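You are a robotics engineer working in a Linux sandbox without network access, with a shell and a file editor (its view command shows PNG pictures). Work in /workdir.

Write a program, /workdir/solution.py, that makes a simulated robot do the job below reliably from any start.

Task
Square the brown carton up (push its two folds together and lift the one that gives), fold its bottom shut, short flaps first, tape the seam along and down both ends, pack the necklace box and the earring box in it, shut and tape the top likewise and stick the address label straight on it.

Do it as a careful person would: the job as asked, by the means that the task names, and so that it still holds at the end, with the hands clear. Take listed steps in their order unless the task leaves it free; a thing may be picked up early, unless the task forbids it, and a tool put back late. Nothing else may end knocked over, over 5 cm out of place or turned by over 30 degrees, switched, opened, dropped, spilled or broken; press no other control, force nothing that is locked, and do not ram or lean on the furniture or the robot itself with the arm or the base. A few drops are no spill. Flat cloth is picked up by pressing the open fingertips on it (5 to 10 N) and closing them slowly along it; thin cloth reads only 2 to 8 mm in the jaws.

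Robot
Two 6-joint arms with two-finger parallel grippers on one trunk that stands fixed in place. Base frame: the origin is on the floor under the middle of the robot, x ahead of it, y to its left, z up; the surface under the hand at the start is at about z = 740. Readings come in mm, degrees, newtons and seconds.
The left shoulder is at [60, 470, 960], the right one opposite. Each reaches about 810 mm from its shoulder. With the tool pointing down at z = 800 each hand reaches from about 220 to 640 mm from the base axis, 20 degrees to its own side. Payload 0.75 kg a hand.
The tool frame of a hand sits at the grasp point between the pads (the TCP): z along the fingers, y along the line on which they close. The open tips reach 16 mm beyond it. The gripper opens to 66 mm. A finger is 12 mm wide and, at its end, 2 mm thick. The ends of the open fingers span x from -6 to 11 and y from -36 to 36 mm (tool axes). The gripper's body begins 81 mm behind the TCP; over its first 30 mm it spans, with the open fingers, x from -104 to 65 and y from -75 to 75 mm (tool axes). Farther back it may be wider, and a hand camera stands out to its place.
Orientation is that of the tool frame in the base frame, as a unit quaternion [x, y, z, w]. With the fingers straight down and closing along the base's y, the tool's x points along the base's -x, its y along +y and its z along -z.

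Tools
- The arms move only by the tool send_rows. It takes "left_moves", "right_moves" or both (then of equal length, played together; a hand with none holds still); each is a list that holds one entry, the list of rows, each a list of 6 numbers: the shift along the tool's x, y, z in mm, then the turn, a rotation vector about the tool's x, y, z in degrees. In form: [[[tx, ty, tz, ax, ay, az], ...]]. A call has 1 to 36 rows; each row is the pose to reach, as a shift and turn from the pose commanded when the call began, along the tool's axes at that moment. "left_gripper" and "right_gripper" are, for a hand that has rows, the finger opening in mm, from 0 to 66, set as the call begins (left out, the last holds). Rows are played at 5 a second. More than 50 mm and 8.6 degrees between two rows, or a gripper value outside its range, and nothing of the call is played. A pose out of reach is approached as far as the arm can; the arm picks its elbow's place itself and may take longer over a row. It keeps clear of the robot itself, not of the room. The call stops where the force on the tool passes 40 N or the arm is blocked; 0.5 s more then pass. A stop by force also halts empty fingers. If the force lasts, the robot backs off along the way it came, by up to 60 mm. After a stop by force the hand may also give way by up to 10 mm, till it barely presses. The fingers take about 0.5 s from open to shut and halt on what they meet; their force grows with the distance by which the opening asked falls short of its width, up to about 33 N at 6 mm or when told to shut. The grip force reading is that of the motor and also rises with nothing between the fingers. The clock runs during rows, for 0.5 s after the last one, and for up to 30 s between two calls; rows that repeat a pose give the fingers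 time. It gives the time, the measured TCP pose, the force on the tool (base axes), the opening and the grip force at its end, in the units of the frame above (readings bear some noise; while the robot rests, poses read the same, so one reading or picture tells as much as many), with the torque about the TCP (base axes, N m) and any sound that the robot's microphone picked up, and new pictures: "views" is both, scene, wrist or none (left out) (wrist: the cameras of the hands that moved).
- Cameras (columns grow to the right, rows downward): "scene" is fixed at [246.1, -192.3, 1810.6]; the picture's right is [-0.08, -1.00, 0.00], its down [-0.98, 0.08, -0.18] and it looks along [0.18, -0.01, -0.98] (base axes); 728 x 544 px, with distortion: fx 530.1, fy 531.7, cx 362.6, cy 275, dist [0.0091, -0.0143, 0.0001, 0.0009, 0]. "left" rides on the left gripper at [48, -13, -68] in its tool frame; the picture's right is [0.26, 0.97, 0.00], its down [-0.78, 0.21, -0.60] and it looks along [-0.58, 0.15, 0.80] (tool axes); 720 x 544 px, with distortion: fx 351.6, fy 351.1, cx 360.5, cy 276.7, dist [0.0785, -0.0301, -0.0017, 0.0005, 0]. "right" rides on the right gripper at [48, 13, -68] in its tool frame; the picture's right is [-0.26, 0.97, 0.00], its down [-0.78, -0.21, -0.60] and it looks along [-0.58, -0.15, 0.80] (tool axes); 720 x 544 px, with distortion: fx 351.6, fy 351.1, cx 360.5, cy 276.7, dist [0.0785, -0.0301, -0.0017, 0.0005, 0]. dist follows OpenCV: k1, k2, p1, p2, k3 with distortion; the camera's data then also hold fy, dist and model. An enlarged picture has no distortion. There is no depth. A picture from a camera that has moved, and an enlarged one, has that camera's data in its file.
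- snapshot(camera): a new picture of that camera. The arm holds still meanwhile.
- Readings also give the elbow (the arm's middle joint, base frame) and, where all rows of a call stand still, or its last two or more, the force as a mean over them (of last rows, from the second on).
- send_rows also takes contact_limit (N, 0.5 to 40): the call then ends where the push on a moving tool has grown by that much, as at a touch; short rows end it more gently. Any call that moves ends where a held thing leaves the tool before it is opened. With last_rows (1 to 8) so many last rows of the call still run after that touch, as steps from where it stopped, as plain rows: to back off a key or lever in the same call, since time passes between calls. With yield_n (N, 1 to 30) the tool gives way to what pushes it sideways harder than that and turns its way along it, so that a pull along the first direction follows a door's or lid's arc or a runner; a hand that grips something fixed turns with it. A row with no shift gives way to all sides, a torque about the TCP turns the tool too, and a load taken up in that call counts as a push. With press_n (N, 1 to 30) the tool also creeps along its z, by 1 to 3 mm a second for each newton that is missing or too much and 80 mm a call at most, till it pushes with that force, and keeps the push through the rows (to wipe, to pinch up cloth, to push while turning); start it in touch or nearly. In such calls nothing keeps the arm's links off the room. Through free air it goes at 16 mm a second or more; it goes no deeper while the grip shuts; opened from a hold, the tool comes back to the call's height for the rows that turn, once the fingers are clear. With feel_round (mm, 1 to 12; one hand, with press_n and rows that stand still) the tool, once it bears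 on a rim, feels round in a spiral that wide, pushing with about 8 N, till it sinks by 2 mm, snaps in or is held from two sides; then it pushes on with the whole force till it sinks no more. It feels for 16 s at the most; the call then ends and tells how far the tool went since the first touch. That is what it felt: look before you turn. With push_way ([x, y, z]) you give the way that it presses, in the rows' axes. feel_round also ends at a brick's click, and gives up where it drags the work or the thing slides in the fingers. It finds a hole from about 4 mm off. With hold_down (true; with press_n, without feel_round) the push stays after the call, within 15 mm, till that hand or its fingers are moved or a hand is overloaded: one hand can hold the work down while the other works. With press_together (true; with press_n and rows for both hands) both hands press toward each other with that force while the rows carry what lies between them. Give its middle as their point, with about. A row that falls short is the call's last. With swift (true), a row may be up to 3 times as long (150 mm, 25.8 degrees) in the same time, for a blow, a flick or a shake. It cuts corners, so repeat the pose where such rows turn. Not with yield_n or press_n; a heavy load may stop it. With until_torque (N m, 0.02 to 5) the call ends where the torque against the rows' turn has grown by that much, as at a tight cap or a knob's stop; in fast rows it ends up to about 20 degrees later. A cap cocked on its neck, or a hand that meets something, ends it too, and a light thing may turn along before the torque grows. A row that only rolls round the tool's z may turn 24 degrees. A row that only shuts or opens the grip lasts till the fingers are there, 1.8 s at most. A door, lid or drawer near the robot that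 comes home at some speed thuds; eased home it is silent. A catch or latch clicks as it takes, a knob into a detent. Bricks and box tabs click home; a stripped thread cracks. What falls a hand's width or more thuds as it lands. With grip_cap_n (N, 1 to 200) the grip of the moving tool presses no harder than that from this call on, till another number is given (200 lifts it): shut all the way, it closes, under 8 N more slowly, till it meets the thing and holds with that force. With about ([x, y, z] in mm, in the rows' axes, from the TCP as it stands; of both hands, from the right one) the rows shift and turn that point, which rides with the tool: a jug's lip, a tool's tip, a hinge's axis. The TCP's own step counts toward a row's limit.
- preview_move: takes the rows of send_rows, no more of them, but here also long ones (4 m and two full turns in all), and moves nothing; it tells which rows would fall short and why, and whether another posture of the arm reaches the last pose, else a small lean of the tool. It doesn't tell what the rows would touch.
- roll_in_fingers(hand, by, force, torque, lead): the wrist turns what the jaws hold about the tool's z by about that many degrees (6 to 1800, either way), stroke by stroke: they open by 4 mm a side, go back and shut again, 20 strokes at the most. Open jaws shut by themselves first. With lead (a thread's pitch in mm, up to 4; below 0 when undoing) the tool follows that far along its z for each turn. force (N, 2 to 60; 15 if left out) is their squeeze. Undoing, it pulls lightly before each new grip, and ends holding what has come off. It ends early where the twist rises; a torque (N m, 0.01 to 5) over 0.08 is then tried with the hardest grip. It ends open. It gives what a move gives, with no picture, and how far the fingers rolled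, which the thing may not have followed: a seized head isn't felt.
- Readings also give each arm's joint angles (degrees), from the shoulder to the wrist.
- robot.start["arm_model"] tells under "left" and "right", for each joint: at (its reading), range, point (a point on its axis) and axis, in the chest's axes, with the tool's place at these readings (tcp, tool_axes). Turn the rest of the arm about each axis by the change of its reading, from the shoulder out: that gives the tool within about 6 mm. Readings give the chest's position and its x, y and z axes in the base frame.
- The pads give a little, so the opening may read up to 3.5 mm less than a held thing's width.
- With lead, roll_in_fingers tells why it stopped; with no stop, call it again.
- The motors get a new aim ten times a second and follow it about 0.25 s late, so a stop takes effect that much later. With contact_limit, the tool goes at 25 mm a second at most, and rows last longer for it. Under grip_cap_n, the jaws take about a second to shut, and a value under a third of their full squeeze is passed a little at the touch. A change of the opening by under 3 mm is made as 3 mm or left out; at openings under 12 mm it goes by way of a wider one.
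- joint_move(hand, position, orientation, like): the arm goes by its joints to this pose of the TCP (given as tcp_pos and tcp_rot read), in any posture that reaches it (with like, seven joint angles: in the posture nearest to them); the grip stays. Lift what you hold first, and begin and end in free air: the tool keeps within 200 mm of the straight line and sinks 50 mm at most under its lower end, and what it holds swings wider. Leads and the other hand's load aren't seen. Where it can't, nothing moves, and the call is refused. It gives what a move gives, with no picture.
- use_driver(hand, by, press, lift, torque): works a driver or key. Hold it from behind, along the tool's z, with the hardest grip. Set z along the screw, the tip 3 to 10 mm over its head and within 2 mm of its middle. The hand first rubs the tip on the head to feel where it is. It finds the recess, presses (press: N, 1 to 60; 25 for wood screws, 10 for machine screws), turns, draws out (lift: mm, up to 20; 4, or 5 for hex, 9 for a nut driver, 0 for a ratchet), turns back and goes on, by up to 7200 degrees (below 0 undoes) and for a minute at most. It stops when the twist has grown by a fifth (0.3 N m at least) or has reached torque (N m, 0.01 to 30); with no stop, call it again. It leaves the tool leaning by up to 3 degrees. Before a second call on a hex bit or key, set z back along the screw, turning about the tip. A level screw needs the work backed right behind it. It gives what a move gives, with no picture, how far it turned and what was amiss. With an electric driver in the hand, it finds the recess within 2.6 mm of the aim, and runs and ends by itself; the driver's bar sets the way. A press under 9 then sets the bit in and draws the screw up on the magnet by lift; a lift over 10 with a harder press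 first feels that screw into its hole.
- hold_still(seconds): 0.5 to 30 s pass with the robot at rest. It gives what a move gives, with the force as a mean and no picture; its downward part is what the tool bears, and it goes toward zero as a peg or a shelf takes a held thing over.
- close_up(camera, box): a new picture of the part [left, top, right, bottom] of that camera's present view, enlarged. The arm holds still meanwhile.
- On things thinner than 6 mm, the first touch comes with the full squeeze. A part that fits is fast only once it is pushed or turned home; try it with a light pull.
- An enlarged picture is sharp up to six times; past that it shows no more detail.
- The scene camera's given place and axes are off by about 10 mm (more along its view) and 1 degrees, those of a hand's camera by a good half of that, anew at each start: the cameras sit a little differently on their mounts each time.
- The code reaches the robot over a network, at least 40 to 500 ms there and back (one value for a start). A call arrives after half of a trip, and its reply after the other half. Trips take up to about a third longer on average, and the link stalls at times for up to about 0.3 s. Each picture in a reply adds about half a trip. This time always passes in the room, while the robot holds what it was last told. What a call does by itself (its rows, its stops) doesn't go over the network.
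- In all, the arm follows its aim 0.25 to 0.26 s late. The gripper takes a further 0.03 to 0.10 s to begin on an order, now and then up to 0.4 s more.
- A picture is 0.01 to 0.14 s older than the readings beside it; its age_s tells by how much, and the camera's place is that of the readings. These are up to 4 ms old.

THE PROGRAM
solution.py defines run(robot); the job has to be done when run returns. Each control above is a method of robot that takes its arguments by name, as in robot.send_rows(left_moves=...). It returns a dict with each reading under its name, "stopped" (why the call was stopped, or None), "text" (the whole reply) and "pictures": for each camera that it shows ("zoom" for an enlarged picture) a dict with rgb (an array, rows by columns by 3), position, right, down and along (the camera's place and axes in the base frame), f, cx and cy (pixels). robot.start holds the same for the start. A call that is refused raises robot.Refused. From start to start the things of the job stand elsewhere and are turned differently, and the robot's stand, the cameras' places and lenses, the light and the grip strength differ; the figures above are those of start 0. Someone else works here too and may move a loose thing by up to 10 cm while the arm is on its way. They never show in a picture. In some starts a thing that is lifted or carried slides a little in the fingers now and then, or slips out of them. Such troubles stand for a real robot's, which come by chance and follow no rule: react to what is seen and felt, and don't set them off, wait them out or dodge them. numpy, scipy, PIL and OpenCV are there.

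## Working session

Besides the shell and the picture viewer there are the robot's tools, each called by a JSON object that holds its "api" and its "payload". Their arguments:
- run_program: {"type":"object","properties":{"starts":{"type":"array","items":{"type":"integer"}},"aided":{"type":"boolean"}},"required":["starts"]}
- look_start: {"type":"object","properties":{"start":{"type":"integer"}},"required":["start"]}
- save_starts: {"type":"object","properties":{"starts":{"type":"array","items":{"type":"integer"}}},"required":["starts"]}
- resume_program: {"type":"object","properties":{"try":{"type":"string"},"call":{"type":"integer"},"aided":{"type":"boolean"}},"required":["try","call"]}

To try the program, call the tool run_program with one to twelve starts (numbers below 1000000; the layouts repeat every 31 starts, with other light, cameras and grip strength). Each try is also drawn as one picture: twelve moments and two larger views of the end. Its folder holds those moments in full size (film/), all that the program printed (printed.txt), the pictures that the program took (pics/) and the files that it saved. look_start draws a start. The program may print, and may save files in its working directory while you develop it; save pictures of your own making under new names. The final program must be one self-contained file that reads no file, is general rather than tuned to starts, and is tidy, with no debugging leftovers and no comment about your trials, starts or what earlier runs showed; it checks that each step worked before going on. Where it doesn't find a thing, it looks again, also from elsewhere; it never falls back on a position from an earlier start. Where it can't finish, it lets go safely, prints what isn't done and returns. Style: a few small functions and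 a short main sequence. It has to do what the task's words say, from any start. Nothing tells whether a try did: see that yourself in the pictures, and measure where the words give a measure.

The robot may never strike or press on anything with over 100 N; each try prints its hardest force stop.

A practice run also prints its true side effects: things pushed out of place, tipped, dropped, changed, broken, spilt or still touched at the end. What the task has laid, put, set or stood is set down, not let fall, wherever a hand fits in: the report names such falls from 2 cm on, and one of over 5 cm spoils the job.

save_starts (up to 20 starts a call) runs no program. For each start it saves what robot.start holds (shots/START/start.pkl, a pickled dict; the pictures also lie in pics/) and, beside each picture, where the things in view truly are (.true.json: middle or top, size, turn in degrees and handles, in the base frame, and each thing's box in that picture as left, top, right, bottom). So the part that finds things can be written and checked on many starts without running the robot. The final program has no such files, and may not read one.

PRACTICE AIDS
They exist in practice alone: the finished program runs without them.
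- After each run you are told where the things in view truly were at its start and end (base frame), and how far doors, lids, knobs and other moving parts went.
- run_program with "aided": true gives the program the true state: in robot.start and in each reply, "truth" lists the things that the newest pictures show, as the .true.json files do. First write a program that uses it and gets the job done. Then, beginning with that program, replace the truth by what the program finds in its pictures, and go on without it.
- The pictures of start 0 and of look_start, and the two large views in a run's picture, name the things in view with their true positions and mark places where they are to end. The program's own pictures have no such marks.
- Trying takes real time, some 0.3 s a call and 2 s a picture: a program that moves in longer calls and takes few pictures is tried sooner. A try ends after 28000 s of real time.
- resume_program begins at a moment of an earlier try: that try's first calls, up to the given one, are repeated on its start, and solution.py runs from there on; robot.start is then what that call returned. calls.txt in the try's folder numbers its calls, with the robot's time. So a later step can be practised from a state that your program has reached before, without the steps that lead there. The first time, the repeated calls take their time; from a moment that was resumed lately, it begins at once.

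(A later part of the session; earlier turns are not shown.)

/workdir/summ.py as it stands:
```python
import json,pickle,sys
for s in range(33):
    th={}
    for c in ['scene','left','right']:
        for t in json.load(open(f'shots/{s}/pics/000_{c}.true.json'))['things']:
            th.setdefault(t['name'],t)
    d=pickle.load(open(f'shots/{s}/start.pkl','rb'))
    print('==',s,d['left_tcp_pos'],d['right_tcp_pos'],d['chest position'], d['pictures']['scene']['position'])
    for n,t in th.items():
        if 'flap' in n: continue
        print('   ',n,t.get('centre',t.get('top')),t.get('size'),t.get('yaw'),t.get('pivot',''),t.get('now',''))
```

```bash
cd /workdir; cat mk; for f in k1 k2 k3 k4 k5 k6 k7; do echo "#### $f"; cat dev/$f.py; done
```

```text
#!/bin/sh
cd /workdir; cat dev/lib0.py dev/vis0.py dev/lib1.py dev/calib.py dev/col.py $(for f in "$@"; do echo dev/$f.py; done) > solution.py; python3 -m py_compile solution.py
#### k1
C7 = Carton((416, -62, 818.5), rz(-89)@np.column_stack([X, Z, -Y]))
def chuck(c, y, z, x, tilt, flip):
    """right hand, open, tips along the carton's y"""
    R = c.R@rot(Y, -tilt)@tool(-X, Y*flip)
    return finger_at(c.at(x, y, z), R)
def turned(c, pivot, deg, lift):
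    Q = rot(c.R[:, 0], deg)
    return Carton(pivot+Q@(c.c-pivot)+lift*Z, Q@c.R)
def jaw(c, h, y, z, squeeze, tilt, flip):
    """open hand against an end wall, tips along the carton's y, wrist toward +z by tilt"""
    s = SIDE[h]
    return finger_at(c.at(-s*(108.5-squeeze), y, z), c.R@rot(Y, s*tilt)@tool(s*X, Y*flip))
def nip(c, h, y, depth, dip, flip):
    """jaws on the free edge of a short flap"""
    return c.at(-SIDE[h]*106.75, y, 122-depth), c.R@rx(-dip)@tool(-Z, X*flip)
def nipl(c, x, depth, slant, flip):
    """right jaws on the free edge of the upper long flap"""
    return c.at(x, 76.75, 125.5-depth), c.R@ry(slant)@tool(-Z, Y*flip)
def rolled(c, deg, shift):
    return Carton(c.c+shift, rot(c.R[:, 0], -deg)@c.R)
def tipping(c, shift, swirl):
    return [Carton(c.c+shift*d/90+l*Z, rz(swirl*np.sin(np.radians(2*d)))@rot(c.R[:, 0], -d)@c.R) for d, l in ((0,0),(10,45),(25,80),(45,95),(65,90),(90,70),(90,46))]
def nips(c, lean_, flip, y=55, z=108):
    """right jaws on the right short flap, from above and from its free end"""
    return c.at(106.75, y, z), c.R@rx(lean_)@tool(-Y, X*flip)
def tipped(c, to, yaw):
    out=[]
    for d, l in ((0,0),(10,55),(25,100),(45,120),(65,120),(90,100),(90,47)):
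        out.append(Carton(np.r_[c.c[:2]+(np.array(to)-c.c[:2])*d/90, c.c[2]+l], rz(yaw*d/90)@rot(c.R[:,0],-d)@c.R))
    return out
def back(p, d): return p[0]-d*p[1][:,2], p[1]
#### k2
def standing(b, high=125.5, up=1):
    t=b.truth['brown carton']; R=rz(t['yaw'])
    return Carton(np.r_[np.array(t['centre'][:2])+R[:2,1]*76.75, 740+high], R)
def fence(c, h, way):
    """the other hand's half of the room"""
    return Box(c.at(0,0,0)-way*100+Z*200, tool(way, Z), (260,400,200))
def fold_plan(c, h, side, angles, room, others, r=55, x=0):
    out=c.R@rz(90*side)@X; inward=np.degrees(np.arctan2(-out[1],-out[0]))
    def spot(th, gap=0):
        hinge,way,normal=c.flap(side,1,th); return hinge+r*way+(CARD+gap)*normal-c.R[:,0]*(45 if side==3 else 70)*(side%2)
    def state(th):
        a=list(others); a[side]=th; return a
    opts={}
    for head in (-40,-20,0,20,40,55):
        for d0,d1 in ((45,60),(55,70),(60,80)) if angles[-1]>100 else ((35,45),(45,55),(55,65)):
            for roll in (0,90,180,-90):
                R=lambda th:aimed(inward+head,d0+(d1-d0)*max(0,th)/angles[-1],roll)
                opts[head,d0,roll]=[finger_at(spot(0,25),R(0))]+[finger_at(spot(th),R(th)) for th in angles]
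    rooms=[room+c.boxes(state(th))+[fence(c,h,out)] for th in [0]+list(angles)]
    return choose(h,opts,0,rooms)
def raised(a,up):
    p,R=a.aim; home=unit([60-p[0],470*SIDE[a.h]-p[1],0])
    for k in range(8):
        q=ik(a.h,p+Z*up+home*12*k,R,a.goal)
        if q is not None and joint_margin(q)>4: break
    return p+Z*up+home*12*k,R
def lift(b,hs,up=60): b.follow({h:[raised(b.arms[h],up)] for h in hs},speed=12)
def fold(b, c, sides, angles, room, others, rep):
    plans={h:fold_plan(c,h,s,angles,room,others) for h,s in sides.items()}
    for h,(k,poses,qs) in plans.items(): travel(b,h,qs[0],room+c.boxes(others),0)
    b.follow({h:p[1][1:] for h,p in plans.items()},speed=8); rep(angles[-1])
def astride(c,side,x,z,y,lean_,flip):
    Q=c.R@rz(90*side); R=Q@tool(-Z,X*flip)@ry(-lean_)
    return finger_at(c.c+Q@[x,y,47+z],R)
def crimp_plan(c,h,side,room):
    opts={(y,l,f):[astride(c,side,x,z,y,l,f) for x,z in ((98,62),(94,-32),(102,-32))] for y in (-20,0,20) for l in (0,10,20,-10,-20) for f in (1,-1)}
    up=[70,0,70,0]; up[side]=None
    return choose(h,opts,66,room+c.boxes(up))
def crimp(b,c,h,side,room,rep):
    key,p,qs=crimp_plan(c,h,side,room); travel(b,h,qs[0],room+c.boxes([70,0,70,0]),66)
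    b.go(h,p[1],p[2],speed=10); b.grip(h,14); b.took(b.robot.hold_still(seconds=12)); b.grip(h,66); b.go(h,(p[2][0]+75*Z,p[2][1])); rep('off')

def astride_seam(c,x,y,z,heading,dip,roll): return finger_at(c.at(x,y,54+z),aimed(heading,dip,roll))
def gun_in_tool(b):
    t=b.truth['red tape gun']; a=b.R
    ce=a.R.T@(t['centre']-a.p); d=ce-a.R.T@(t['handles'][0]-a.p)
    G=ry(-np.degrees(np.arctan2(d[2],d[0])))
    G=G@rz(np.degrees(np.arcsin(d[1]/np.linalg.norm(d)))-11)
    return ce,G
HANG=(np.array([66,20.5,70]),ry(-41.7))
ROLLER=np.array([141.5,-48.5,0])
GUN=[span((-153,-30,-17),(-27,-6,17)),span((-14,-44,-29),(92,61,29)),span((90,-60,-29),(153,-20,29))]
def gun_at(c,held,x,z,tilt,y=0):
    G=c.R@ry(tilt)@np.column_stack([-Z,-X,Y]); R=G@held[1].T
    return c.at(x,y,z)-G@ROLLER-R@held[0],R
def gun_skin(held): return np.vstack([g.moved(*held).skin(20) for g in GUN])
def gun_boxes(held,p,R): return [g.moved(*held).moved(p,R) for g in GUN]
def hold_plan(c,room):
    extra=[]
    for x,z in ((-125,0),(-110,66),(-45,66)):
        p,R=gun_at(c,HANG,x,z,0); extra+=gun_boxes(HANG,p,R)+arm_boxes('right',min(ik_all('right',p,R),key=lambda q:abs(q[3])),22)
    yaw=np.degrees(np.arctan2(c.R[1,0],c.R[0,0]))
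    opts={(x,hd,dip,roll):[astride_seam(c,x,y,z,yaw+hd,dip,roll) for y,z in ((16,75),(16,45),(8,20),(0,0))] for x in (35,50) for hd in (-35,-45,-55) for dip in (45,52,60) for roll in (0,180)}
    return choose('left',opts,66,room+extra+c.boxes([90,90,90,90]))
def take_gun(b,room,g=(424,-465,16)):
    G=lambda x,y,z:np.array([g[0],g[1],740.])+rz(g[2])@[x,y,z]
    def at(i,lam):
        v=ry(i)@[-233,0,29]; R=rz(g[2])@ry(-lam)@DOWN
        return G(148+v[0],-18,v[2])-R@[4,0,8],R
    p,R=at(0,0)
    travel(b,'right',min(ik_all('right',p+100*Z,R),key=lambda q:abs(q[3])),room,66); b.go('right',(p,R)); b.settle('right'); b.grip('right',0); b.grip('right',0)
    b.go('right',*[at(i,lam) for i,lam in ((15,20),(30,55),(42,80),(50,78),(62,66))],speed=12,turn=4)
    p,R=at(62,66); b.go('right',(p+50*Z,R),speed=10)
    b.go('right',(p+110*Z,rz(g[2])@ry(-37)@DOWN),speed=10,turn=3)
def roller_now(b,c):
    t=b.truth['red tape gun']; ce,G=gun_in_tool(b); a=b.R
    return c.R.T@(a.p+a.R@(ce+G@ROLLER)-c.c)
def zoom_at(b,P,half=55):
    v=b.view(); u=proj(v,np.array([P],float))[0]; b.look('scene',[u[0]-half*4/3,u[1]-half,u[0]+half*4/3,u[1]+half])
def side_plan(c,room,x=-30):
    yaw=np.degrees(np.arctan2(c.R[1,0],c.R[0,0]))
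    slab=[Box(c.at(0,-50,250),c.R,(700,170,390))]
    opts={(hd,dip,roll):[astride_seam(c,x,58,z,yaw+hd,dip,roll) for z in (30,0)] for hd in (-60,-75,-90) for dip in (35,45,55) for roll in (0,180,90,-90)}
    return choose('left',opts,0,room+slab+c.boxes([90,90,90,90]))
def eye_at(b,h,P,frm,room,load=None):
    a=b.arms[h]; d=unit(np.subtract(P,frm)); opts={}
    for roll in range(0,360,30):
        cam=np.array([-.25,.06*SIDE[h],1.05]); A=tool(cam,Y); R=tool(d,[.3,.5,.2])@rz(roll)@A.T
        opts[roll]=[(np.asarray(frm,float)-R@[48,-13*SIDE[h],-68],R)]
    k,p,q=choose(h,opts,66,around(b,h,room)); travel(b,h,q[0],room,66); return b.view(h)
def holding(phi,xg):
    G=ry(phi-90); return np.array([4,0,8.])+G@[-xg,18,0],G

def gun_rep(b,c,t):
    b.look(); t_=b.truth['red tape gun']; d=c.R.T@np.subtract(t_['handles'][0],t_['centre']); ce,G=gun_in_tool(b); k=b.truth['brown carton']
    print(t,'roller',roller_now(b,c).round(),'tilt',round(np.degrees(np.arctan2(d[0],d[2]))-11),'phi',round(np.degrees(np.arctan2(G[0,0],G[2,0]))),'e',(c.R.T@(b.R.p-b.R.aim[0])).round(),'o',b.R.opening,'box',k['centre'],k['yaw'],k['tilt'],'M',round((c.R.T@b.R.moment)[1],1),'Le',(c.R.T@(b.L.p-b.L.aim[0])).round())
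#### k3
def standing(b, high=125.5, up=1):
    b.look(); t=b.truth['brown carton']; R=rz(t['yaw'])
    w=[b.truth[k]['now'] if k!='back wall' else 180-b.truth[k]['now'] for k in ('left wall','right wall','back wall') if k in b.truth]
    return Carton(np.r_[np.array(t['centre'][:2])+(rz(t['yaw']+(w[0] if w else 90))@X)[:2]*76.75, 740+high], R)
def heading(v): return np.degrees(np.arctan2(v[1],v[0]))
GUN_WEIGHT, GUN_MIDDLE = 4.5, np.array([10,0,0.])
def roll_at(c,held,x,z,tilt,y=0,force=(0,0)):
    """Tool pose and load with the roller's axle at x, z of the carton, pushed back by force (along x, along z)."""
    G=c.R@ry(tilt)@np.column_stack([-Z,-X,Y]); F=c.R@[force[0],0,force[1]]
    grip=held[1].T@([4,0,8]-held[0]); lever=G@(ROLLER-grip)
    pry=(np.cross(lever,F)+np.cross(G@(GUN_MIDDLE-grip),-Z*GUN_WEIGHT))@G[:,2]/1000
    R=G@rz(-4.5*np.tanh(pry/.9)-.3*pry)@held[1].T
    return c.at(x,y,z)-lever-R@[4,0,8],R,wrench(F,lever+R@[4,0,8])
def gun_room(c,held,stations):
    extra=[]
    for s in stations:
        p,R=gun_at(c,held,*s); extra+=gun_boxes(held,p,R)+[box.moved(p,R) for box in BODY]
    return extra
def hold_plan(c,room,xs,heads,sweep):
    yaw=heading(c.R[:,0])
    opts={(x,hd,dip,roll):[astride_seam(c,x,y,z,yaw+hd,dip,roll) for y,z in sweep] for x in xs for hd in heads for dip in (38,45,52,60) for roll in (0,180)}
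    return choose('left',opts,66,room+c.boxes([90,90,90,90]))
def bear(b,force):
    a=b.L; b.go('left',(*a.aim,wrench(Z*force,a.aim[1]@[4,0,16])),speed=4)
SWEEP_IN=((16,75),(16,45),(8,20),(0,0))
NOMINAL=holding(37,-85)
def first_hold(c,room): return hold_plan(c,room+gun_room(c,NOMINAL,((15,66,25),(15,110,25))),(-70,),(0,-15,-30),SWEEP_IN)
def last_hold(c,room):
    yaw=heading(c.R[:,0]); room=room+gun_room(c,NOMINAL,((-140,0,0),(-122,0,8),(-122,50,8)))+c.boxes([90]*4)
    for y in (25,35,45,55):
        opts={(x,y,hd,dip,roll):[astride_seam(c,x,y,z,yaw+hd,dip,roll) for z in (30,0)] for x in (-50,-25,0) for hd in (-35,-50,-65) for dip in (35,45,55) for roll in (0,90,180,-90)}
        try: return choose('left',opts,0,room,bar=8)
        except RuntimeError: pass
    return choose('left',opts,0,room)
def flaps(b): return ' '.join(f"{''.join(w[0] for w in k.split())}={v['now']:.0f}" for k, v in sorted(b.truth.items()) if 'now' in v and abs(v['now']) > 1.5 and k not in ('back wall', 'right wall'))
def gun_rep(b,c,t):
    n=standing(b,c.c[2]-740); t_=b.truth['red tape gun']; d=c.R.T@np.subtract(t_['handles'][0],t_['centre']); ce,G=gun_in_tool(b)
    print(t,'roller',roller_now(b,c).round(),'tilt',round(np.degrees(np.arctan2(d[0],d[2]))-11),'phi',round(np.degrees(np.arctan2(G[0,0],G[2,0]))),'dq',b.R.q-b.R.goal,'o',b.R.opening,'box',(c.R.T@(n.c-c.c))[:2].round(),round(heading(n.R[:,0])),'M',round((c.R.T@b.R.moment)[1],1),'Le',(c.R.T@(b.L.p-b.L.aim[0])).round())
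def first_strip(b,c,held,rep):
    G=lambda *a,**k:roll_at(c,held,*a,**k)
    b.go('right',G(130,110,0,-230),G(50,100,20,-90),G(15,85,25),speed=20,turn=3); b.settle('right'); rep('over')
    b.go('right',G(15,66,25),G(15,66,25,force=(0,10)),speed=5); rep('down')
    b.go('right',G(102,66,28,force=(0,10)),speed=5); rep('end')
    b.go('right',G(104,68,30),G(122,66,42),G(126,46,50),speed=6,turn=3); rep('round')
    b.go('right',G(120.5,46,50),G(120.5,46,50,force=(9,0)),speed=5); rep('wall')
    b.go('right',G(120.5,2,50,force=(9,0)),speed=4); rep('low')
    b.go('right',G(122,2,50),G(140,5,46),G(145,40,36,-130),G(130,100,15,-200),speed=10,turn=3); rep('cut')
def second_strip(b,c,held,rep):
    G=lambda *a,**k:roll_at(c,held,*a,**k)
    b.go('right',G(-30,90,0,-140),G(-140,70,0,-60),G(-140,5,0),speed=20,turn=3); b.settle('right'); rep('pre')
    yield
    b.go('right',G(-121,4,4),G(-120.5,4,6,force=(-8.5,0)),speed=5); rep('wall')
    b.go('right',G(-120.5,46,6,force=(-8.5,0)),speed=4); rep('high')
    b.go('right',G(-122,46,6),speed=4); yield
    b.go('right',G(-124,70,8),G(-102,72,10),G(-102,66,10),G(-102,66,10,force=(0,10)),speed=6); rep('top')
    b.go('right',G(30,66,15,force=(0,10)),speed=5); rep('mid')
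    b.go('right',G(30,68,15),G(60,110,15),G(130,110,0,-230),speed=12,turn=3); rep('cut')
def gripnear(c,depth,lift=0,x=0,slant=-10): return c.at(x,-76.75,125.5-depth+lift), c.R@ry(slant)@tool(-Z,Y)
def carry(b,c0,to,yaw,room):
    y0=heading(c0.R[:,0]); turn=[Carton(c0.c+np.r_[to-c0.c[:2],0]*k,rz(y0+(yaw-y0)*k)) for k in (0,.33,.66,1)]
    opts={(s,f):[(p,R@rz(f)) for p,R in [gripnear(c0,-25,0,0,s),gripnear(c0,10,0,0,s)]+[gripnear(c,10,25,0,s) for c in turn]+[gripnear(turn[-1],10,0,0,s),gripnear(turn[-1],-30,0,0,s)]] for s in (-20,-10,0,10) for f in (0,180)}
    k,p,q=choose('right',opts,30,room); travel(b,'right',q[0],room+c0.boxes(),30)
    b.go('right',p[1],speed=8); b.settle('right'); b.grip('right',0); b.go('right',*p[2:-1],speed=10); b.settle('right'); b.grip('right',30); b.go('right',p[-1])
#### k4
def push_plan(c,h,side,angles,room,others,x,r=55,heads=(-40,-20,0,20,40,55,70)):
    out=c.R@rz(90*side)@X; inward=heading(-out)
    def spot(th,gap=0):
        hinge,way,normal=c.flap(side,1,th); return hinge+r*way+(CARD+gap)*normal+c.R[:,0]*x
    def state(th):
        a=list(others); a[side]=th; return a
    opts={}
    for head in heads:
        for d0,d1 in ((35,45),(45,55),(55,65)):
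            for roll in (0,90,180,-90):
                R=lambda th:aimed(inward+head,d0+(d1-d0)*max(0,th)/angles[-1],roll)
                opts[head,d0,roll]=[finger_at(spot(angles[0],25),R(angles[0]))]+[finger_at(spot(th),R(th)) for th in angles]
    rooms=[room+c.boxes(state(th)) for th in [angles[0]]+list(angles)]
    return choose(h,opts,0,rooms)
LONG_ANGLES=[0,15,30,45,60,75,92]
def long_plans(c,room,x=-50):
    return {h:push_plan(c,h,s,LONG_ANGLES,room+[fence(c,h,c.R@rz(90*s)@X)],[90,0,90,0],x) for h,s in (('left',1),('right',3))}
def hands_at(h,qs,opening): return [box for q in qs for box in arm_boxes(h,q,opening)]
def shut_long(b,c,room,rep):
    k,p,q=first_hold(c,room)
    plans={'left':push_plan(c,'left',1,LONG_ANGLES,room+[fence(c,'left',c.R[:,1])],[90,0,90,0],0),
           'right':push_plan(c,'right',3,LONG_ANGLES,room+hands_at('left',q,66)+[fence(c,'right',-c.R[:,1])],[90,0,90,0],12)}
    for h,(k,poses,qs) in plans.items(): travel(b,h,qs[0],room+c.boxes([90,0,90,0]),0)
    b.follow({h:p[1][1:] for h,p in plans.items()},speed=8); rep('folded')
    lift(b,['left'],80); c=standing(b,c.c[2]-740); k,p,q=first_hold(c,room)
    travel(b,'left',q[0],room+c.boxes([90,45,90,90]),66); b.go('left',*p[1:],speed=8); rep('on'); bear(b,14); rep('bear')
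    lift(b,['right'],80); rep('alone')
def gun_way(g,i,lam):
    v=ry(i)@[-233,0,29]; R=rz(g[2])@ry(-lam)@DOWN
    return np.array([g[0],g[1],740.])+rz(g[2])@[148+v[0],-18,v[2]]-R@[4,0,8],R
def put_gun(b,room,g=(424,-465,16)):
    p,R=gun_way(g,62,66)
    b.go('right',(p+110*Z,rz(g[2])@ry(-37)@DOWN),(p+40*Z,R),speed=15,turn=3); b.settle('right'); b.go('right',(p,R),speed=6)
    b.R.weight=(0,np.zeros(3))
    b.go('right',*[gun_way(g,i,lam) for i,lam in ((50,72),(38,66),(26,45),(13,20),(0,0))],speed=10,turn=4)
    b.grip('right',66); p,R=gun_way(g,0,0); b.go('right',(p+100*Z,R))
def seat(b):
    b.look(); ce,G=gun_in_tool(b); grip=G.T@([4,0,8]-ce); phi=np.degrees(np.arctan2(G[0,0],G[2,0]))
    G=ry(phi-90); held=(np.array([4,0,8.])-G@[grip[0],-21,grip[2]],G); print('seat',grip,round(phi,1))
    b.R.weight=(GUN_WEIGHT,held[0]+G@GUN_MIDDLE); return held
def second_strip(b,c,held,rep,F=10):
    G=lambda *a,**k:roll_at(c,held,*a,**k)
    b.go('right',G(-30,90,0,-140),G(-155,70,0,-60),G(-150,5,0),speed=20,turn=3); b.settle('right'); rep('pre')
    yield
    b.go('right',G(-121,4,2),G(-120.5,4,2,force=(-F,0)),speed=5); rep('wall')
    b.go('right',G(-120.5,46,2,force=(-F,0)),speed=4); rep('high')
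    b.go('right',G(-122,46,2),G(-132,50,2),speed=4); yield
    c=standing(b,c.c[2]-740); held=seat(b)
    b.go('right',G(-135,85,8),G(-88,85,10),speed=10); b.settle('right'); rep('over')
    b.go('right',G(-88,66,10),G(-88,66,10,force=(0,10)),speed=6); rep('top')
    b.go('right',G(30,66,15,force=(0,10)),speed=5); rep('mid')
    b.go('right',G(30,68,15),G(40,100,15),G(130,100,0,-230),speed=12,turn=3); rep('cut')
def clasp(c,h,tilt,flip,z=-10,gap=0,force=0):
    s=SIDE[h]; p,R=finger_at(c.at(-s*(108.5+gap),0,z),c.R@ry(s*tilt)@tool(s*X,Y*flip))
    return p-s*c.R[:,0]*5*abs(np.sin(np.radians(tilt))),R,wrench(-s*force*c.R[:,0],R@[4,0,16])
def somersault(c,to,yaw,way,mid):
    out=[]; y0=heading(c.R[:,0]); here=np.r_[c.c[:2],y0]; there=np.r_[to,yaw]
    for d,l,w in ((0,0,here),(0,15,here),(0,15,(here+mid)/2),(0,15,mid),(20,20,mid),(45,20,mid),(70,35,mid),(90,55,mid),(110,45,mid),(135,25,mid),(160,20,mid),(180,15,mid),(180,15,(there+mid)/2),(180,15,there),(180,0,there)):
        s,co=np.sin(np.radians(d)),np.cos(np.radians(d))
        out.append((d,Carton(np.r_[w[:2],740+max(125.5*co,-54*co)+78.5*s+l],rz(w[2])@rx(way*d))))
    return out
def pivot(c,h,key,z=-10,gap=0,force=0):
    s=SIDE[h]; R=aimed(*key)
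    return (*finger_at(c.at(-s*(108.5+gap),0,z)-s*c.R[:,0]*3,R),wrench(-s*force*c.R[:,0],R@[4,0,16]))
def grasp_at(h,key,d,c,**kw):
    return pivot(c,h,key,**kw) if h=='left' else clasp(c,h,key[0]*np.cos(np.radians(d))**3,key[1],**kw)
def turn_plan(c,to,yaw,room):
    keys={'left':[(hd,dip,roll) for hd in (-60,-75,-90) for dip in (35,45,55) for roll in (0,180)],'right':[(t,f) for t in (30,40,50,60) for f in (1,-1)]}
    for mid in ((430,-60,-90),(430,-60,-100),(430,-60,-80)):
        for way in (1,-1):
            steps=somersault(c,to,yaw,way,np.array(mid)); plans={}
            try:
                for h in SIDE:
                    opts={k:[grasp_at(h,k,*s,gap=g)[:2] for s,g in [(steps[0],30)]+[(s,0) for s in steps]+[(steps[-1],30)]] for k in keys[h]}
                    rooms=[room+s.boxes([90]*4) for d,s in steps[:1]+steps+steps[-1:]]
                    plans[h]=choose(h,opts,66*(h=='right'),rooms,bar=-30)
                return steps,plans
            except RuntimeError as e: print(mid,way,e)
def turn_over(b,c,to,yaw,room,rep,F=12):
    steps,plans=turn_plan(c,to,yaw,room)
    for h,(k,p,q) in plans.items(): travel(b,h,q[0],room+c.boxes([90]*4),66*(h=='right'))
    at=lambda part,**kw:{h:[grasp_at(h,k,*s,**kw) for s in part] for h,(k,p,q) in plans.items()}
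    b.follow(at(steps[:1],gap=3),speed=6); b.follow(at(steps[:1],force=F),speed=6); rep('clasp')
    for i,j in ((1,4),(4,6),(6,8),(8,10),(10,12),(12,15)): b.follow(at(steps[i:j],force=F),speed=10,turn=4); rep(steps[j-1][0])
    b.follow(at(steps[-1:]),speed=6); b.follow(at(steps[-1:],gap=30),speed=8); rep('free'); return steps[-1][1]
#### k5
def flips(c,way):
    out=[]
    for d,l in ((0,0),(0,15),(20,18),(45,20),(70,40),(90,60),(110,50),(135,35),(160,30),(180,25),(180,0)):
        s,co=np.sin(np.radians(d)),np.cos(np.radians(d))
        out.append((d,Carton(np.r_[c.c[:2],740+max(125.5*co,-54*co)+78.5*s+l],c.R@rx(way*d))))
    return out
def grasp_at(h,key,d,c,**kw):
    return pivot(c,h,key,z=-13,**kw) if h=='left' else clasp(c,h,key[0]*np.cos(np.radians(d))**3,key[1],z=-13,**kw)
def turn_plan(c,room,dips):
    y=heading(c.R[:,0])
    keys={'left':[(y,dip,roll) for dip in dips for roll in (0,180)],'right':[(t,f) for t in (15,) for f in (1,-1)]}
    for way in (1,-1):
        steps=flips(c,way); plans={}
        try:
            for h in SIDE:
                opts={k:[grasp_at(h,k,*s,gap=g)[:2] for s,g in [(steps[0],30)]+[(s,0) for s in steps]+[(steps[-1],30)]] for k in keys[h]}
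                rooms=[room+s.boxes([90]*4) for d,s in steps[:1]+steps+steps[-1:]]
                plans[h]=choose(h,opts,66*(h=='right'),rooms,bar=-30)
            return steps,plans
        except RuntimeError as e: print(way,e)
def turn_over(b,c,room,rep,dips,F=12):
    steps,plans=turn_plan(c,room,dips)
    for h,(k,p,q) in plans.items(): travel(b,h,q[0],room+c.boxes([90]*4),66*(h=='right'))
    at=lambda part,**kw:{h:[grasp_at(h,k,*s,**kw) for s in part] for h,(k,p,q) in plans.items()}
    b.follow(at(steps[:1],gap=3),speed=6); b.follow(at(steps[:1],force=F),speed=6); rep('clasp')
    for i,j in ((1,2),(2,4),(4,6),(6,8),(8,10),(10,11)): b.follow(at(steps[i:j],force=F),speed=10,turn=4); rep(steps[j-1][0])
    b.follow(at(steps[-1:]),speed=6); b.follow(at(steps[-1:],gap=30),speed=8); rep('free'); return steps[-1][1]
#### k6
def upright_box(b):
    b.look(); t=b.truth['brown carton']; w=[b.truth[k]['now'] if k!='back wall' else 180-b.truth[k]['now'] for k in ('left wall','right wall','back wall') if k in b.truth]
    return Carton(np.r_[np.array(t['centre'][:2])+(rz(t['yaw']-(w[0] if w else 90))@X)[:2]*76.75, 794], rz(t['yaw']))
def spread_plan(c,h,side,room,angles=(0,-15,-30,-48)):
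    out=c.R@rz(90*side)@X; inward=heading(-out); opts={}
    def spot(th,gap,r,x):
        hinge,way,normal=c.flap(side,1,th); return hinge+r*way-gap*normal+c.R[:,0]*x
    def state(th):
        a=[0,0,0,0]; a[side]=th; return a
    for head in (-90,-60,-30,0,30,60,90):
        for dip in (55,65,75):
            for roll in (0,90,180,-90):
                R=aimed(inward+head,dip,roll)
                opts[head,dip,roll]=[finger_at(spot(0,22,105,0),R),finger_at(spot(0,22,58,0),R)]+[finger_at(spot(th,8,58,0),R) for th in angles[1:]]
    return choose(h,opts,0,[room+c.boxes(state(th),[None]*4)+[fence(c,h,out)] for th in (0,)+angles])
def spread(b,c,room,rep):
    plans={h:spread_plan(c,h,s,room) for h,s in (('left',1),('right',3))}
    for h,(k,poses,qs) in plans.items(): travel(b,h,qs[0],room+c.boxes(lower=[None]*4),0)
    b.follow({h:p[1][1:] for h,p in plans.items()},speed=8); rep('spread')
    b.follow({h:[(p[1][-1][0]-c.R[:,1]*SIDE[h]*12+Z*50,p[1][-1][1])] for h,p in plans.items()},speed=10); rep('off')
def pack(b,c,t,side,room,rep,lam=16,lean_=16):
    high=t['size'][2]; item=Box(t['centre'],rz(t['yaw']),t['size']); top=item.c+Z*(high/2-1)
    opts={f:[(top-rz(t['yaw']+f)@X*4+Z*dz,aimed(t['yaw']+f,90-lam)) for dz in (70,0)] for f in (90,-90)}
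    k,p,q=choose('left',opts,66,room+c.boxes([0,-12,0,-12],[None]*4)); travel(b,'left',q[0],room+[item]+c.boxes([0,-12,0,-12],[None]*4),66)
    b.go('left',(p[1][0]+Z*25,p[1][1])); b.settle('left'); b.go('left',p[1],speed=8); b.grip('left',0); rep('grip'); b.go('left',p[0]); rep('up')
    load=(item.skin(20)-p[1][0])@p[1][1]
    R=c.R@rx(side*lean_)@aimed(0,90-lam); down=c.at(-5,side*25,-47+25*np.sin(np.radians(lean_))+high*np.cos(np.radians(lean_)))
    way=[(down+Z*185,R@ry(-14))]+[(down+Z*dz,R) for dz in (120,40,0)]
    k,p,q=choose('left',{0:way},50,room+c.boxes([0,-12,0,-12],[None]*4)); travel(b,'left',q[0],room+c.boxes([0,-12,0,-12],[None]*4),load=load)
    b.go('left',p[1]); b.settle('left'); rep('mouth'); b.go('left',*p[2:],speed=8); rep('down'); b.grip('left',60); rep('loose'); b.go('left',(down-R[:,2]*15,R),p[2],p[0],speed=10); rep('out')
#### k7
standing=lambda b,high=0:upright_box(b)
LONG_ANGLES=[-15,0,15,30,45,60,75,92]
def label_hand(p,yaw,off,dip,roll,gap=0):
    """left tool at the free end of a label lying level at p, yaw = heading of its long axis"""
    R=rz(yaw)@ry(dip)@aimed(off,0,roll); P=p+rz(yaw)@[-35,-off*.3,0]
    return finger_at(P-R[:,2]*gap,R)
def label_rep(b,t):
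    b.look(); k=b.truth.get('address label'); a=b.L
    print(t,k and (k['centre'],k['yaw'],k['tilt'],k['foot_top_z']),'in tool',k and (a.R.T@(k['centre']-a.p)).round(),a.opening,'e',(a.p-a.aim[0]).round())
def label(b,c,p,yaw,room):
    to=c.at(0,38,54); cy=heading(c.R[:,0]); opts={}
    for off in (-45,-30):
        for roll in (90,-90):
            opts[off,roll]=[label_hand(p,yaw,off,15,roll,g) for g in (40,0)]+[(lambda w:(w[0]+Z*60,w[1]))(label_hand(p,yaw,off,15,roll,10))]
    (off,roll),w,q=choose('left',opts,30,room+c.boxes([90]*4)); travel(b,'left',q[0],room+c.boxes([90]*4),30); b.settle('left')
    b.go('left',w[1],speed=6); b.settle('left',tol=.8); label_rep(b,'at'); b.look('left'); b.grip('left',0); label_rep(b,'grip')
    b.go('left',(w[1][0]+Z*15,w[1][1]),speed=4); label_rep(b,'peel'); b.go('left',w[2],speed=8); label_rep(b,'up'); b.look('left'); zoom_at(b,w[2][0],50)
    dev_save(b,'label',key=(off,roll))
    way=[label_hand(to+Z*dz,cy,off,24,roll) for dz in (70,35,15,5)]
    k,w,q=choose('left',{0:way},0,room+c.boxes([90]*4)); travel(b,'left',q[0],room+c.boxes([90]*4)); print('to',to,cy)
    for x in w[1:]: b.go('left',x,speed=5); b.settle('left'); label_rep(b,'down')
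    zoom_at(b,to,50); dev_save(b,'laid',key=(off,roll))
    xs=(30,38,15,0,-14,-28,-38)
    opts={(hd,dip,r):[finger_at(c.at(x,38,54+z),aimed(hd,dip,r)) for x,z in ((30,30),(30,0),(-38,0))] for hd in (20,40,60,80) for dip in (60,70,80) for r in (0,90,180,-90)}
    key,_,q=choose('right',opts,0,[room+c.boxes([90]*4)+arm_boxes('left',b.L.goal,20)]*2+[room]); travel(b,'right',q[0],room+c.boxes([90]*4),0)
    R=aimed(*key); dab=lambda x,z,f=0:(*finger_at(c.at(x,38,54+z),R),wrench(Z*f,R@[4,0,16]))
    b.go('right',dab(30,2),dab(30,0,8),speed=6); label_rep(b,'held')
    b.grip('left',10); label_rep(b,'open'); p,Rl=w[-1]; back=-c.R@rz(off)@X
    b.go('left',(p+back*25,Rl),speed=4); label_rep(b,'back'); b.go('left',(p+back*70+Z*40,Rl),speed=8); label_rep(b,'away'); zoom_at(b,to,50)
    travel(b,'left',PARK['left'],room+c.boxes([90]*4))
    b.go('right',dab(30,14),*[s for x in xs[1:] for s in (dab(x,14),dab(x,2),dab(x,0,8),dab(x,14))],speed=8); lift(b,['right'],90); label_rep(b,'done'); zoom_at(b,to,50)
    travel(b,'right',PARK['right'],room+c.boxes([90]*4)); label_rep(b,'end'); zoom_at(b,to,50)
```

```bash
cd /workdir; for f in e7 e8 e16 e18 e41; do echo "#### $f"; cat dev/$f.py; done; sed -n '/^class Carton/,/^def /p' dev/col.py; grep -n "def finger_at" -A4 dev/col.py;  grep -n "def lean\|def tool\|def rot" -A3 dev/lib*.py dev/col.py
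```

```text
#### e7
def run(robot):
    robot=Log(robot); b=dev_load(robot,'017_start7/state_ready.pkl')
    o=np.array([415,-60,740.]); C=rz(-89); ex,ey=C[:,0],C[:,1]
    P=lambda x,y,z:o+C@[x,y,z]
    RL=lean(ex,42,ex); RR=lean(-ex,27,-ex)
    tl=lambda x,z,y=0:(P(x,-30+y,z)-RL@[4,0,16],RL)
    tr=lambda x,z,y=0:(P(x,-30+y,z)-RR@[4,-33,16],RR)
    b.follow({'left':[tl(-114,0),tl(-109,0)],'right':[tr(268,8.5),tr(260,8.5)]},speed=5); b.settle('right',tol=.7); b.say()
    for l,r in ((2,2),(12,12)):
        ok=b.follow({'left':[tl(-106+l,-1,-l*.6)],'right':[tr(255-r,8.5,-r*.3)]},speed=3); b.say((l,r))
        if not ok: return
    for z in (4,8,14,22,35,50):
        ok=b.follow({'left':[tl(-106+12,-1,-7)],'right':[tr(255-14-(150-np.sqrt(150**2-z*z)),8.5+z,-4)]},speed=3); b.say(z); b.look(); b.state()
        if not ok: break
    b.look('left'); b.look('right')
#### e8
def run(robot):
    robot=Log(robot); b=dev_load(robot,'017_start7/state_ready.pkl')
    o=np.array([415,-60,740.]); C=rz(-89); ex,ey=C[:,0],C[:,1]
    P=lambda x,y,z:o+C@[x,y,z]
    RL=lean(ex,42,ex); RR=lean(-ex,27,-ex)
    tl=lambda x,z,y=0:(P(x,-30+y,z)-RL@[4,0,16],RL)
    tr=lambda x,z,y=0:(P(x,-30+y,z)-RR@[4,-33,16],RR)
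    def arc(th,push): return tr(105+150*np.cos(np.radians(th))-push,3.5+150*np.sin(np.radians(th)))
    b.follow({'left':[tl(-114,0),tl(-109,0)],'right':[tr(268,8.5),tr(260,8.5)]},speed=5); b.settle('right',tol=.7)
    b.follow({'left':[tl(-104,-1),tl(-94,-1,-7)],'right':[tr(253,8.5),tr(243,8.5,-4)]},speed=3); b.say()
    b.follow({'left':[tl(-94,-1,-7)]*3,'right':[arc(t,14) for t in (5,10,15)]},speed=4); b.say(); b.look(); b.state()
    b.follow({'left':[tl(-106+l,-1,-l*.6) for l in (10,8,6)],'right':[arc(t,p) for t,p in ((22,12),(30,9),(40,6))]},speed=8); b.say(); b.look(); b.state()
    b.go('right',*[arc(t,5) for t in (50,60)],speed=10); b.say(); b.look(); b.state()
    b.go('right',*[arc(t,3) for t in (70,80,89)],speed=10); b.say(); b.look(); b.state(); b.look('right')
    dev_save(b,'up')
    for t in (80,70,55):
        b.go('right',arc(t,-2),speed=10); b.say(t); b.look(); b.state()
    b.look('right'); b.look('left')
#### e16
def run(robot):
    robot=Log(robot); b=dev_load(robot,'019_start7/state_up.pkl')
    o=np.array([416,-61,740.]); C=rz(-89); ex,ey=C[:,0],C[:,1]
    P=lambda x,y,z:o+C@[x,y,z]
    RR=lean(-ex,27,-ex)
    tl=lambda x,z,y=0,l=42:finger_at(P(x,-30+y,z),lean(ex,l,ex))
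    tr=lambda x,z,y=0:(P(x,-30+y,z)-RR@[4,-33,16],RR)
    def arc(th,down): return tr(105+(150-down)*np.cos(np.radians(th)),3.5+(150-down)*np.sin(np.radians(th)))
    def rep(t): b.look(); b.brief(t)
    b.go('right',arc(89,7)); b.go('left',tl(-130,10),tl(-230,130))
    for t in (100,110,120,130,140):
        b.go('right',arc(t,7),speed=8); rep(t)
    b.robot.hold_still(seconds=5); rep('held')
    b.go('right',arc(130,4),arc(120,3),arc(110,2),speed=8); rep('110')
    p,R=arc(110,2); b.go('right',(p+30*Z,R),speed=8); rep('off')
    b.go('right',(p+70*Z+60*ex,R)); rep('off')
    b.robot.hold_still(seconds=20); rep('later')
    dev_save(b,'over')
#### e18
c0=Carton((418,-62,818.5),C7.R)
def plan(c):
    steps=tipped(c,(410,-120),0)
    opts={(x,t,f):[nipl(c,x,-22,t,f)]+[nipl(s,x,12,t,f) for s in steps] for x in (0,20) for t in (0,10,20) for f in (1,-1)}
    rooms=[dev_room(TRUTH7)+c.boxes()]*2+[dev_room(TRUTH7)]*6
    return steps,choose('right',opts,30,rooms)
push=[finger_at(c0.at(0,76,125.5+d)-8*Z,aimed(1,75)) for d in (25,-48)]
def run(robot):
    robot=Log(robot); b=dev_load(robot,'034_start7/state_over.pkl')
    def rep(t): b.look(); b.brief(t)
    b.swing({'left':PARK['left']})
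    key,poses,qs=choose('right',{0:push},0,dev_room(TRUTH7)); travel(b,'right',qs[0],dev_room(TRUTH7)+c0.boxes(),0)
    b.go('right',poses[1],speed=8); b.go('right',(poses[1][0]+[-15,0,40],poses[1][1])); rep('pushed')
    t=b.truth['brown carton']; c=Carton(np.r_[t['centre'][:2],818.5],rz(t['yaw'])@np.column_stack([X,Z,-Y]))
    steps,(key,poses,qs)=plan(c)
    travel(b,'right',qs[0],dev_room(TRUTH7)+c.boxes(),30)
    b.go('right',poses[1],speed=10); b.grip('right',0); rep('grip'); b.say()
    b.go('right',*poses[2:5],speed=12); rep(45)
    b.go('right',*poses[5:7],speed=12); rep(90)
    b.go('right',poses[7],speed=6); rep('down')
    b.grip('right',30); rep('loose')
    b.go('right',nipl(steps[-1],key[0],-40,*key[1:3]),speed=10); rep('free')
    print(steps[-1].c,{k:v['centre'] for k,v in b.truth.items() if 'wall' in k})
    dev_save(b,'stand')
#### e41
def run(robot):
    robot=Log(robot); b=dev_load(robot,'072_start7/state_taped.pkl'); room=dev_room(TRUTH7)
    c=standing(b); y0=heading(c.R[:,0])
    def rep(t): b.look(); w=[b.truth.get(k+' wall',{}).get('centre') for k in ('left','right')]; b.brief(t); print('      walls',w)
    def way(c0,to,yaw): return [Carton(c0.c+np.r_[to-c0.c[:2],0]*k+Z*25,rz(y0+(yaw-y0)*k)) for k in (0,.33,.66,1)]
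    steps=way(c,np.array([430,-60]),-90); end=Carton(steps[-1].c-25*Z,steps[-1].R)
    keys={'left':[(hd,dip,roll) for hd in (-60,-75,-90) for dip in (35,45,55) for roll in (0,180)],'right':[(hd,dip,roll) for hd in (80,95,110) for dip in (35,45,55) for roll in (0,180)]}
    plans={h:choose(h,{k:[pivot(c,h,k,z=-5,gap=30)[:2]]+[pivot(s,h,k,z=-5)[:2] for s in steps] for k in keys[h]},0,[room+s.boxes([90]*4) for s in [c]+steps]) for h in SIDE}
    for h,(k,p,q) in plans.items(): travel(b,h,q[0],room+c.boxes([90]*4),0)
    at=lambda part,**kw:{h:[pivot(s,h,k,z=-5,**kw) for s in part] for h,(k,p,q) in plans.items()}
    b.follow(at([c],gap=3),speed=6); rep('near'); b.follow(at([c],force=12),speed=6); rep('clasp')
    b.follow(at(steps[:1],force=12),speed=5); rep('lift'); b.robot.hold_still(seconds=5); rep('5s')
    for s in steps[1:]: b.follow(at([s],force=12),speed=5); rep(round(heading(s.R[:,0])))
    b.follow(at([end],force=12),speed=5); b.follow(at([end],gap=30),speed=6); rep('free'); dev_save(b,'square')
class Carton:
    """Squared carton: x along the seam, z out of the end whose flaps are in work, the origin in its middle."""
    def __init__(self, centre, R):
        self.c, self.R = np.asarray(centre, float), R
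    def at(self, x, y, z):
        return self.c+self.R@[x, y, z]
    def flap(self, side, end, angle):
        """Middle of the hinge, way to the free edge and outward normal. side: 0, 2 short flaps; 1, 3 long ones."""
        out = rz(90*side)@X; short = side % 2 == 0; s, c = np.sin(np.radians(angle)), np.cos(np.radians(angle))
        hinge = out*(LONG if short else WIDE)/2+Z*end*(TALL/2-CARD*short)
        return self.at(*hinge), self.R@(Z*end*c-out*s), self.R@(Z*end*s+out*c)
    def boxes(self, upper=(0, 0, 0, 0), lower=(0, 0, 0, 0)):
        parts = []
        for side in range(4):
            out = rz(90*side)@X; deep, wide = (LONG, WIDE) if side % 2 == 0 else (WIDE, LONG)
            parts.append(Box(self.at(*out*(deep+CARD)/2), self.R@rz(90*side), (CARD, wide, TALL)))
            for end, angles in ((1, upper), (-1, lower)):
                if angles[side] is None: continue
                hinge, way, normal = self.flap(side, end, angles[side])
                parts.append(Box(hinge+way*FLAP/2+normal*CARD/2, np.column_stack([normal, np.cross(way, normal), way]), (CARD, wide, FLAP)))
        return parts
def dev_room(truth):
116:def finger_at(P, R, y=0):
117-    return np.asarray(P, float)-R@[4, y, 16], R
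118-
119-LONG, WIDE, TALL, FLAP, CARD = 210, 150, 101, 75, 3.5
120-class Carton:
dev/lib0.py:8:def rot(axis, deg):
dev/lib0.py-9-    return Rot.from_rotvec(unit(axis)*np.radians(deg)).as_matrix()
dev/lib0.py:10:def tool(z, y):
dev/lib0.py-11-    z = unit(z); y = unit(np.asarray(y, float)-z*np.dot(y, z))
dev/lib0.py-12-    return np.column_stack([np.cross(y, z), y, z])
dev/lib0.py-13-def ang(A, B):
--
dev/lib1.py:153:def lean(toward, deg, y):
dev/lib1.py-154-    """tool whose fingers point down and, by deg, along the level direction toward"""
dev/lib1.py-155-    return tool(unit(toward)*np.sin(np.radians(deg))-np.array([0,0,np.cos(np.radians(deg))]), y)
dev/lib1.py-156-def tip(p, R):
```

```bash
cd /workdir; for f in e35 e37 e40 e48; do echo "#### $f"; cat dev/$f.py; done; python3 summ.py 2>/dev/null | head -40
```

```text
#### e35
def run(robot):
    robot=Log(robot); b=dev_load(robot,'047_start7/state_stand.pkl'); room=dev_room(TRUTH7)
    def rep(t): pass
    carry(b,standing(b),np.array([425,-95]),-52,room); c=standing(b)
    fold(b,c,{'left':2,'right':0},[0,15,30,45,60,75,90,105,122],room,[0,0,0,0],rep); lift(b,SIDE,80)
    travel(b,'left',PARK['left'],room+c.boxes([55,0,55,0]))
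    for side in (0,2): crimp(b,standing(b),'right',side,room,rep)
    c=standing(b); dev_save(b,'crimped')
    fold(b,c,{'right':3,'left':1},[0,15,30,45,60,75,92],room,[90,0,90,0],rep); lift(b,['left'],80)
    c=standing(b); k,p,q=first_hold(c,room)
    travel(b,'left',q[0],room+c.boxes([90,45,90,90]),66); b.go('left',*p[1:],speed=8); bear(b,18)
    lift(b,['right'],80); c=standing(b); print(c.c,heading(c.R[:,0]),flaps(b))
    take_gun(b,room+c.boxes([90]*4)); b.R.weight=(GUN_WEIGHT,NOMINAL[0]+NOMINAL[1]@GUN_MIDDLE)
    b.look(); held=gun_in_tool(b); dev_save(b,'gun',held=held)
    first_strip(b,c,held,lambda t:gun_rep(b,c,t)); zoom_at(b,c.at(0,0,50),80); dev_save(b,'strip1',held=held)
    pickle.dump(DEVLOG,open('devlog.pkl','wb'))
#### e37
def run(robot):
    robot=Log(robot); b=dev_load(robot,'067_start7/state_crimped.pkl'); room=dev_room(TRUTH7)
    def rep(t): c=standing(b); print(t,c.c[:2].round(),round(heading(c.R[:,0])),flaps(b),'Le',(c.R.T@(b.L.p-b.L.aim[0])).round())
    shut_long(b,standing(b),room,rep); c=standing(b); dev_save(b,'held')
    take_gun(b,room+c.boxes([90]*4)); b.R.weight=(GUN_WEIGHT,NOMINAL[0]+NOMINAL[1]@GUN_MIDDLE)
    b.look(); held=gun_in_tool(b); print(held[0],NOMINAL[0]); dev_save(b,'gun',held=held)
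    first_strip(b,c,held,lambda t:gun_rep(b,c,t)); lift(b,['left'],80); rep('strip'); zoom_at(b,c.at(0,0,50),80); dev_save(b,'strip1',held=held)
    c=standing(b); k,p,q=last_hold(c,room); travel(b,'left',q[0],room+c.boxes([90]*4),0); b.go('left',p[1],speed=6)
    g=second_strip(b,c,held,lambda t:gun_rep(b,c,t)); next(g); bear(b,16); next(g)
    b.go('left',p[0],(p[0][0]+c.R@[-30,110,40],p[0][1]),speed=12); list(g); zoom_at(b,c.at(0,0,50),80); dev_save(b,'strip2',held=held)
    put_gun(b,room); b.look(); print(b.truth['red tape gun']); dev_save(b,'taped')
    pickle.dump(DEVLOG,open('devlog.pkl','wb'))
#### e40
def run(robot):
    robot=Log(robot); b=dev_load(robot,'070_start7/state_strip1.pkl'); room=dev_room(TRUTH7)
    c=standing(b); held=seat(b)
    def rep(t): gun_rep(b,c,t)
    k,p,q=last_hold(c,room); travel(b,'left',q[0],room+c.boxes([90]*4),0); b.go('left',p[1],speed=6)
    g=second_strip(b,c,held,rep,9.5); next(g); bear(b,22); next(g)
    b.go('left',p[0],(p[0][0]+c.R@[-30,110,40],p[0][1]),speed=12); list(g); zoom_at(b,c.at(0,0,50),80)
    put_gun(b,room); c=standing(b); dev_save(b,'taped')
    def rep(t): b.look(); b.brief(t)
    c=turn_over(b,c,(425,-92),-51,room,rep); print(c.c,c.R[:,0]); lift(b,SIDE,100); rep('end'); dev_save(b,'turned')
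#### e48
def run(robot):
    robot=Log(robot); b=dev_load(robot,'080_start7/state_packed.pkl'); room=dev_room({k:v for k,v in TRUTH7.items() if 'box' not in k})
    def rep(t): c=standing(b); print(t,c.c[:2].round(),round(heading(c.R[:,0])),' '.join(f for f in flaps(b).split() if 'bf' not in f))
    c=standing(b); fold(b,c,{'left':2,'right':0},[0,15,30,45,60,75,90,105,122],room,[0,-15,0,-15],rep); lift(b,SIDE,80)
    travel(b,'left',PARK['left'],room+c.boxes([55,0,55,0]))
    for side in (0,2): crimp(b,standing(b),'right',side,room,rep)
    dev_save(b,'crimped'); shut_long(b,standing(b),room,rep); c=standing(b); g=(435,-461,17)
    take_gun(b,room+c.boxes([90]*4),g); held=seat(b); dev_save(b,'gun')
    first_strip(b,c,held,lambda t:t in ('end','low') and gun_rep(b,c,t)); lift(b,['left'],80)
    c=standing(b); held=seat(b)
    k,p,q=last_hold(c,room); travel(b,'left',q[0],room+c.boxes([90]*4),0); b.go('left',p[1],speed=6)
    s=second_strip(b,c,held,lambda t:t in ('wall','mid') and gun_rep(b,c,t),9.5); next(s); bear(b,22); next(s)
    b.go('left',p[0],(p[0][0]+c.R@[-30,110,40],p[0][1]),speed=12); list(s); zoom_at(b,c.at(0,0,50),80); dev_save(b,'strips')
    put_gun(b,room,g); c=standing(b); dev_save(b,'taped')
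    label(b,c,np.array([501,226,815.]),-32,room)
== 0 [274.9, 94.5, 1058.8] [319.8, -152.2, 1038.0] [0.1, 0.0, 960.1] [ 246.1 -192.3 1810.6]
    brown carton [374.0, -156.0, 742.0] [210.0, 101.0, 4.0] -81.0  
    necklace box [393.0, 24.0, 755.0] [50.0, 120.0, 30.0] 120.0  
    brown carton inside [330.0, -163.0, 818.0] [198.0, 138.0] -81.0  
    earring box [369.0, 173.0, 757.0] [50.0, 70.0, 34.0] 145.0  
    address label [564.0, 72.0, 815.0] [60.0, 90.0, 0.0] -60.0  
    brown carton left wall [369.0, -126.0, 748.0] None None [381.0, -200.0, 749.0] 2.0
    brown carton back wall [398.0, -304.0, 751.0] None None [414.0, -408.0, 749.0] 178.0
    label feeder [597.0, 91.0, 777.0] [120.0, 118.0, 75.0] -60.0  
    duster [386.0, 402.0, 760.0] None None  
== 1 [308.7, 174.1, 1060.7] [338.6, -103.6, 1019.5] [-0.0, 0.0, 960.1] [ 110.2 -482.3 2056.6]
    brown carton [491.0, -74.0, 742.0] [210.0, 101.0, 4.0] -79.0  
    necklace box [311.0, 116.0, 755.0] [50.0, 120.0, 30.0] -21.0  
    brown carton inside [447.0, -83.0, 818.0] [198.0, 138.0] -79.0  
    earring box [447.0, 111.0, 757.0] [50.0, 70.0, 34.0] 6.0  
    address label [578.0, 132.0, 815.0] [60.0, 90.0, 0.0] -65.0  
    brown carton left wall [485.0, -44.0, 748.0] None None [500.0, -118.0, 749.0] 2.0
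    brown carton back wall [520.0, -221.0, 751.0] None None [541.0, -324.0, 749.0] 178.0
    duster [386.0, 452.0, 760.0] None None  
    label feeder [612.0, 148.0, 777.0] [120.0, 118.0, 75.0] -65.0  
    red tape gun [435.0, -432.0, 769.0] [307.0, 125.0, 58.0] 17.0  
== 2 [275.1, 92.0, 1077.0] [309.9, -170.6, 1066.5] [-0.1, 0.3, 960.1] [ 213.1  181.6 1696.6]
    brown carton [422.0, -101.0, 742.0] [210.0, 101.0, 4.0] -68.0  
    necklace box [459.0, 116.0, 755.0] [50.0, 120.0, 30.0] -53.0  
    brown carton inside [380.0, -117.0, 818.0] [198.0, 138.0] -68.0  
    earring box [323.0, 170.0, 757.0] [50.0, 70.0, 34.0] 135.0  
    address label [605.0, 146.0, 815.0] [60.0, 90.0, 0.0] -63.0  
    brown carton left wall [410.0, -73.0, 748.0] None None [438.0, -143.0, 749.0] 2.0
    brown carton back wall [476.0, -241.0, 751.0] None None [515.0, -338.0, 749.0] 178.0
== 3 [379.3, 175.8, 992.5] [324.1, -142.1, 1017.6] [0.1, -0.0, 960.1] [ 323.2 -351.1 1705.7]
    brown carton [462.0, -119.0, 742.0] [210.0, 101.0, 4.0] -68.0  
    necklace box [415.0, 78.0, 755.0] [50.0, 120.0, 30.0] -114.0  
    brown carton inside [421.0, -136.0, 818.0] [198.0, 138.0] -68.0  
    earring box [337.0, 200.0, 757.0] [50.0, 70.0, 34.0] -150.0  
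    address label [602.0, 91.0, 815.0] [60.0, 90.0, 0.0] -80.0  
    brown carton left wall [451.0, -91.0, 748.0] None None [479.0, -161.0, 749.0] 2.0
    duster [386.0, 402.0, 760.0] None None  
    brown carton back wall [518.0, -259.0, 751.0] None None [557.0, -356.0, 749.0] 178.0
    label feeder [639.0, 98.0, 777.0] [120.0, 118.0, 75.0] -80.0  
    silver dip jar [435.0, 550.0, 770.0] [45.0, 45.0, 60.0] -90.0  
```

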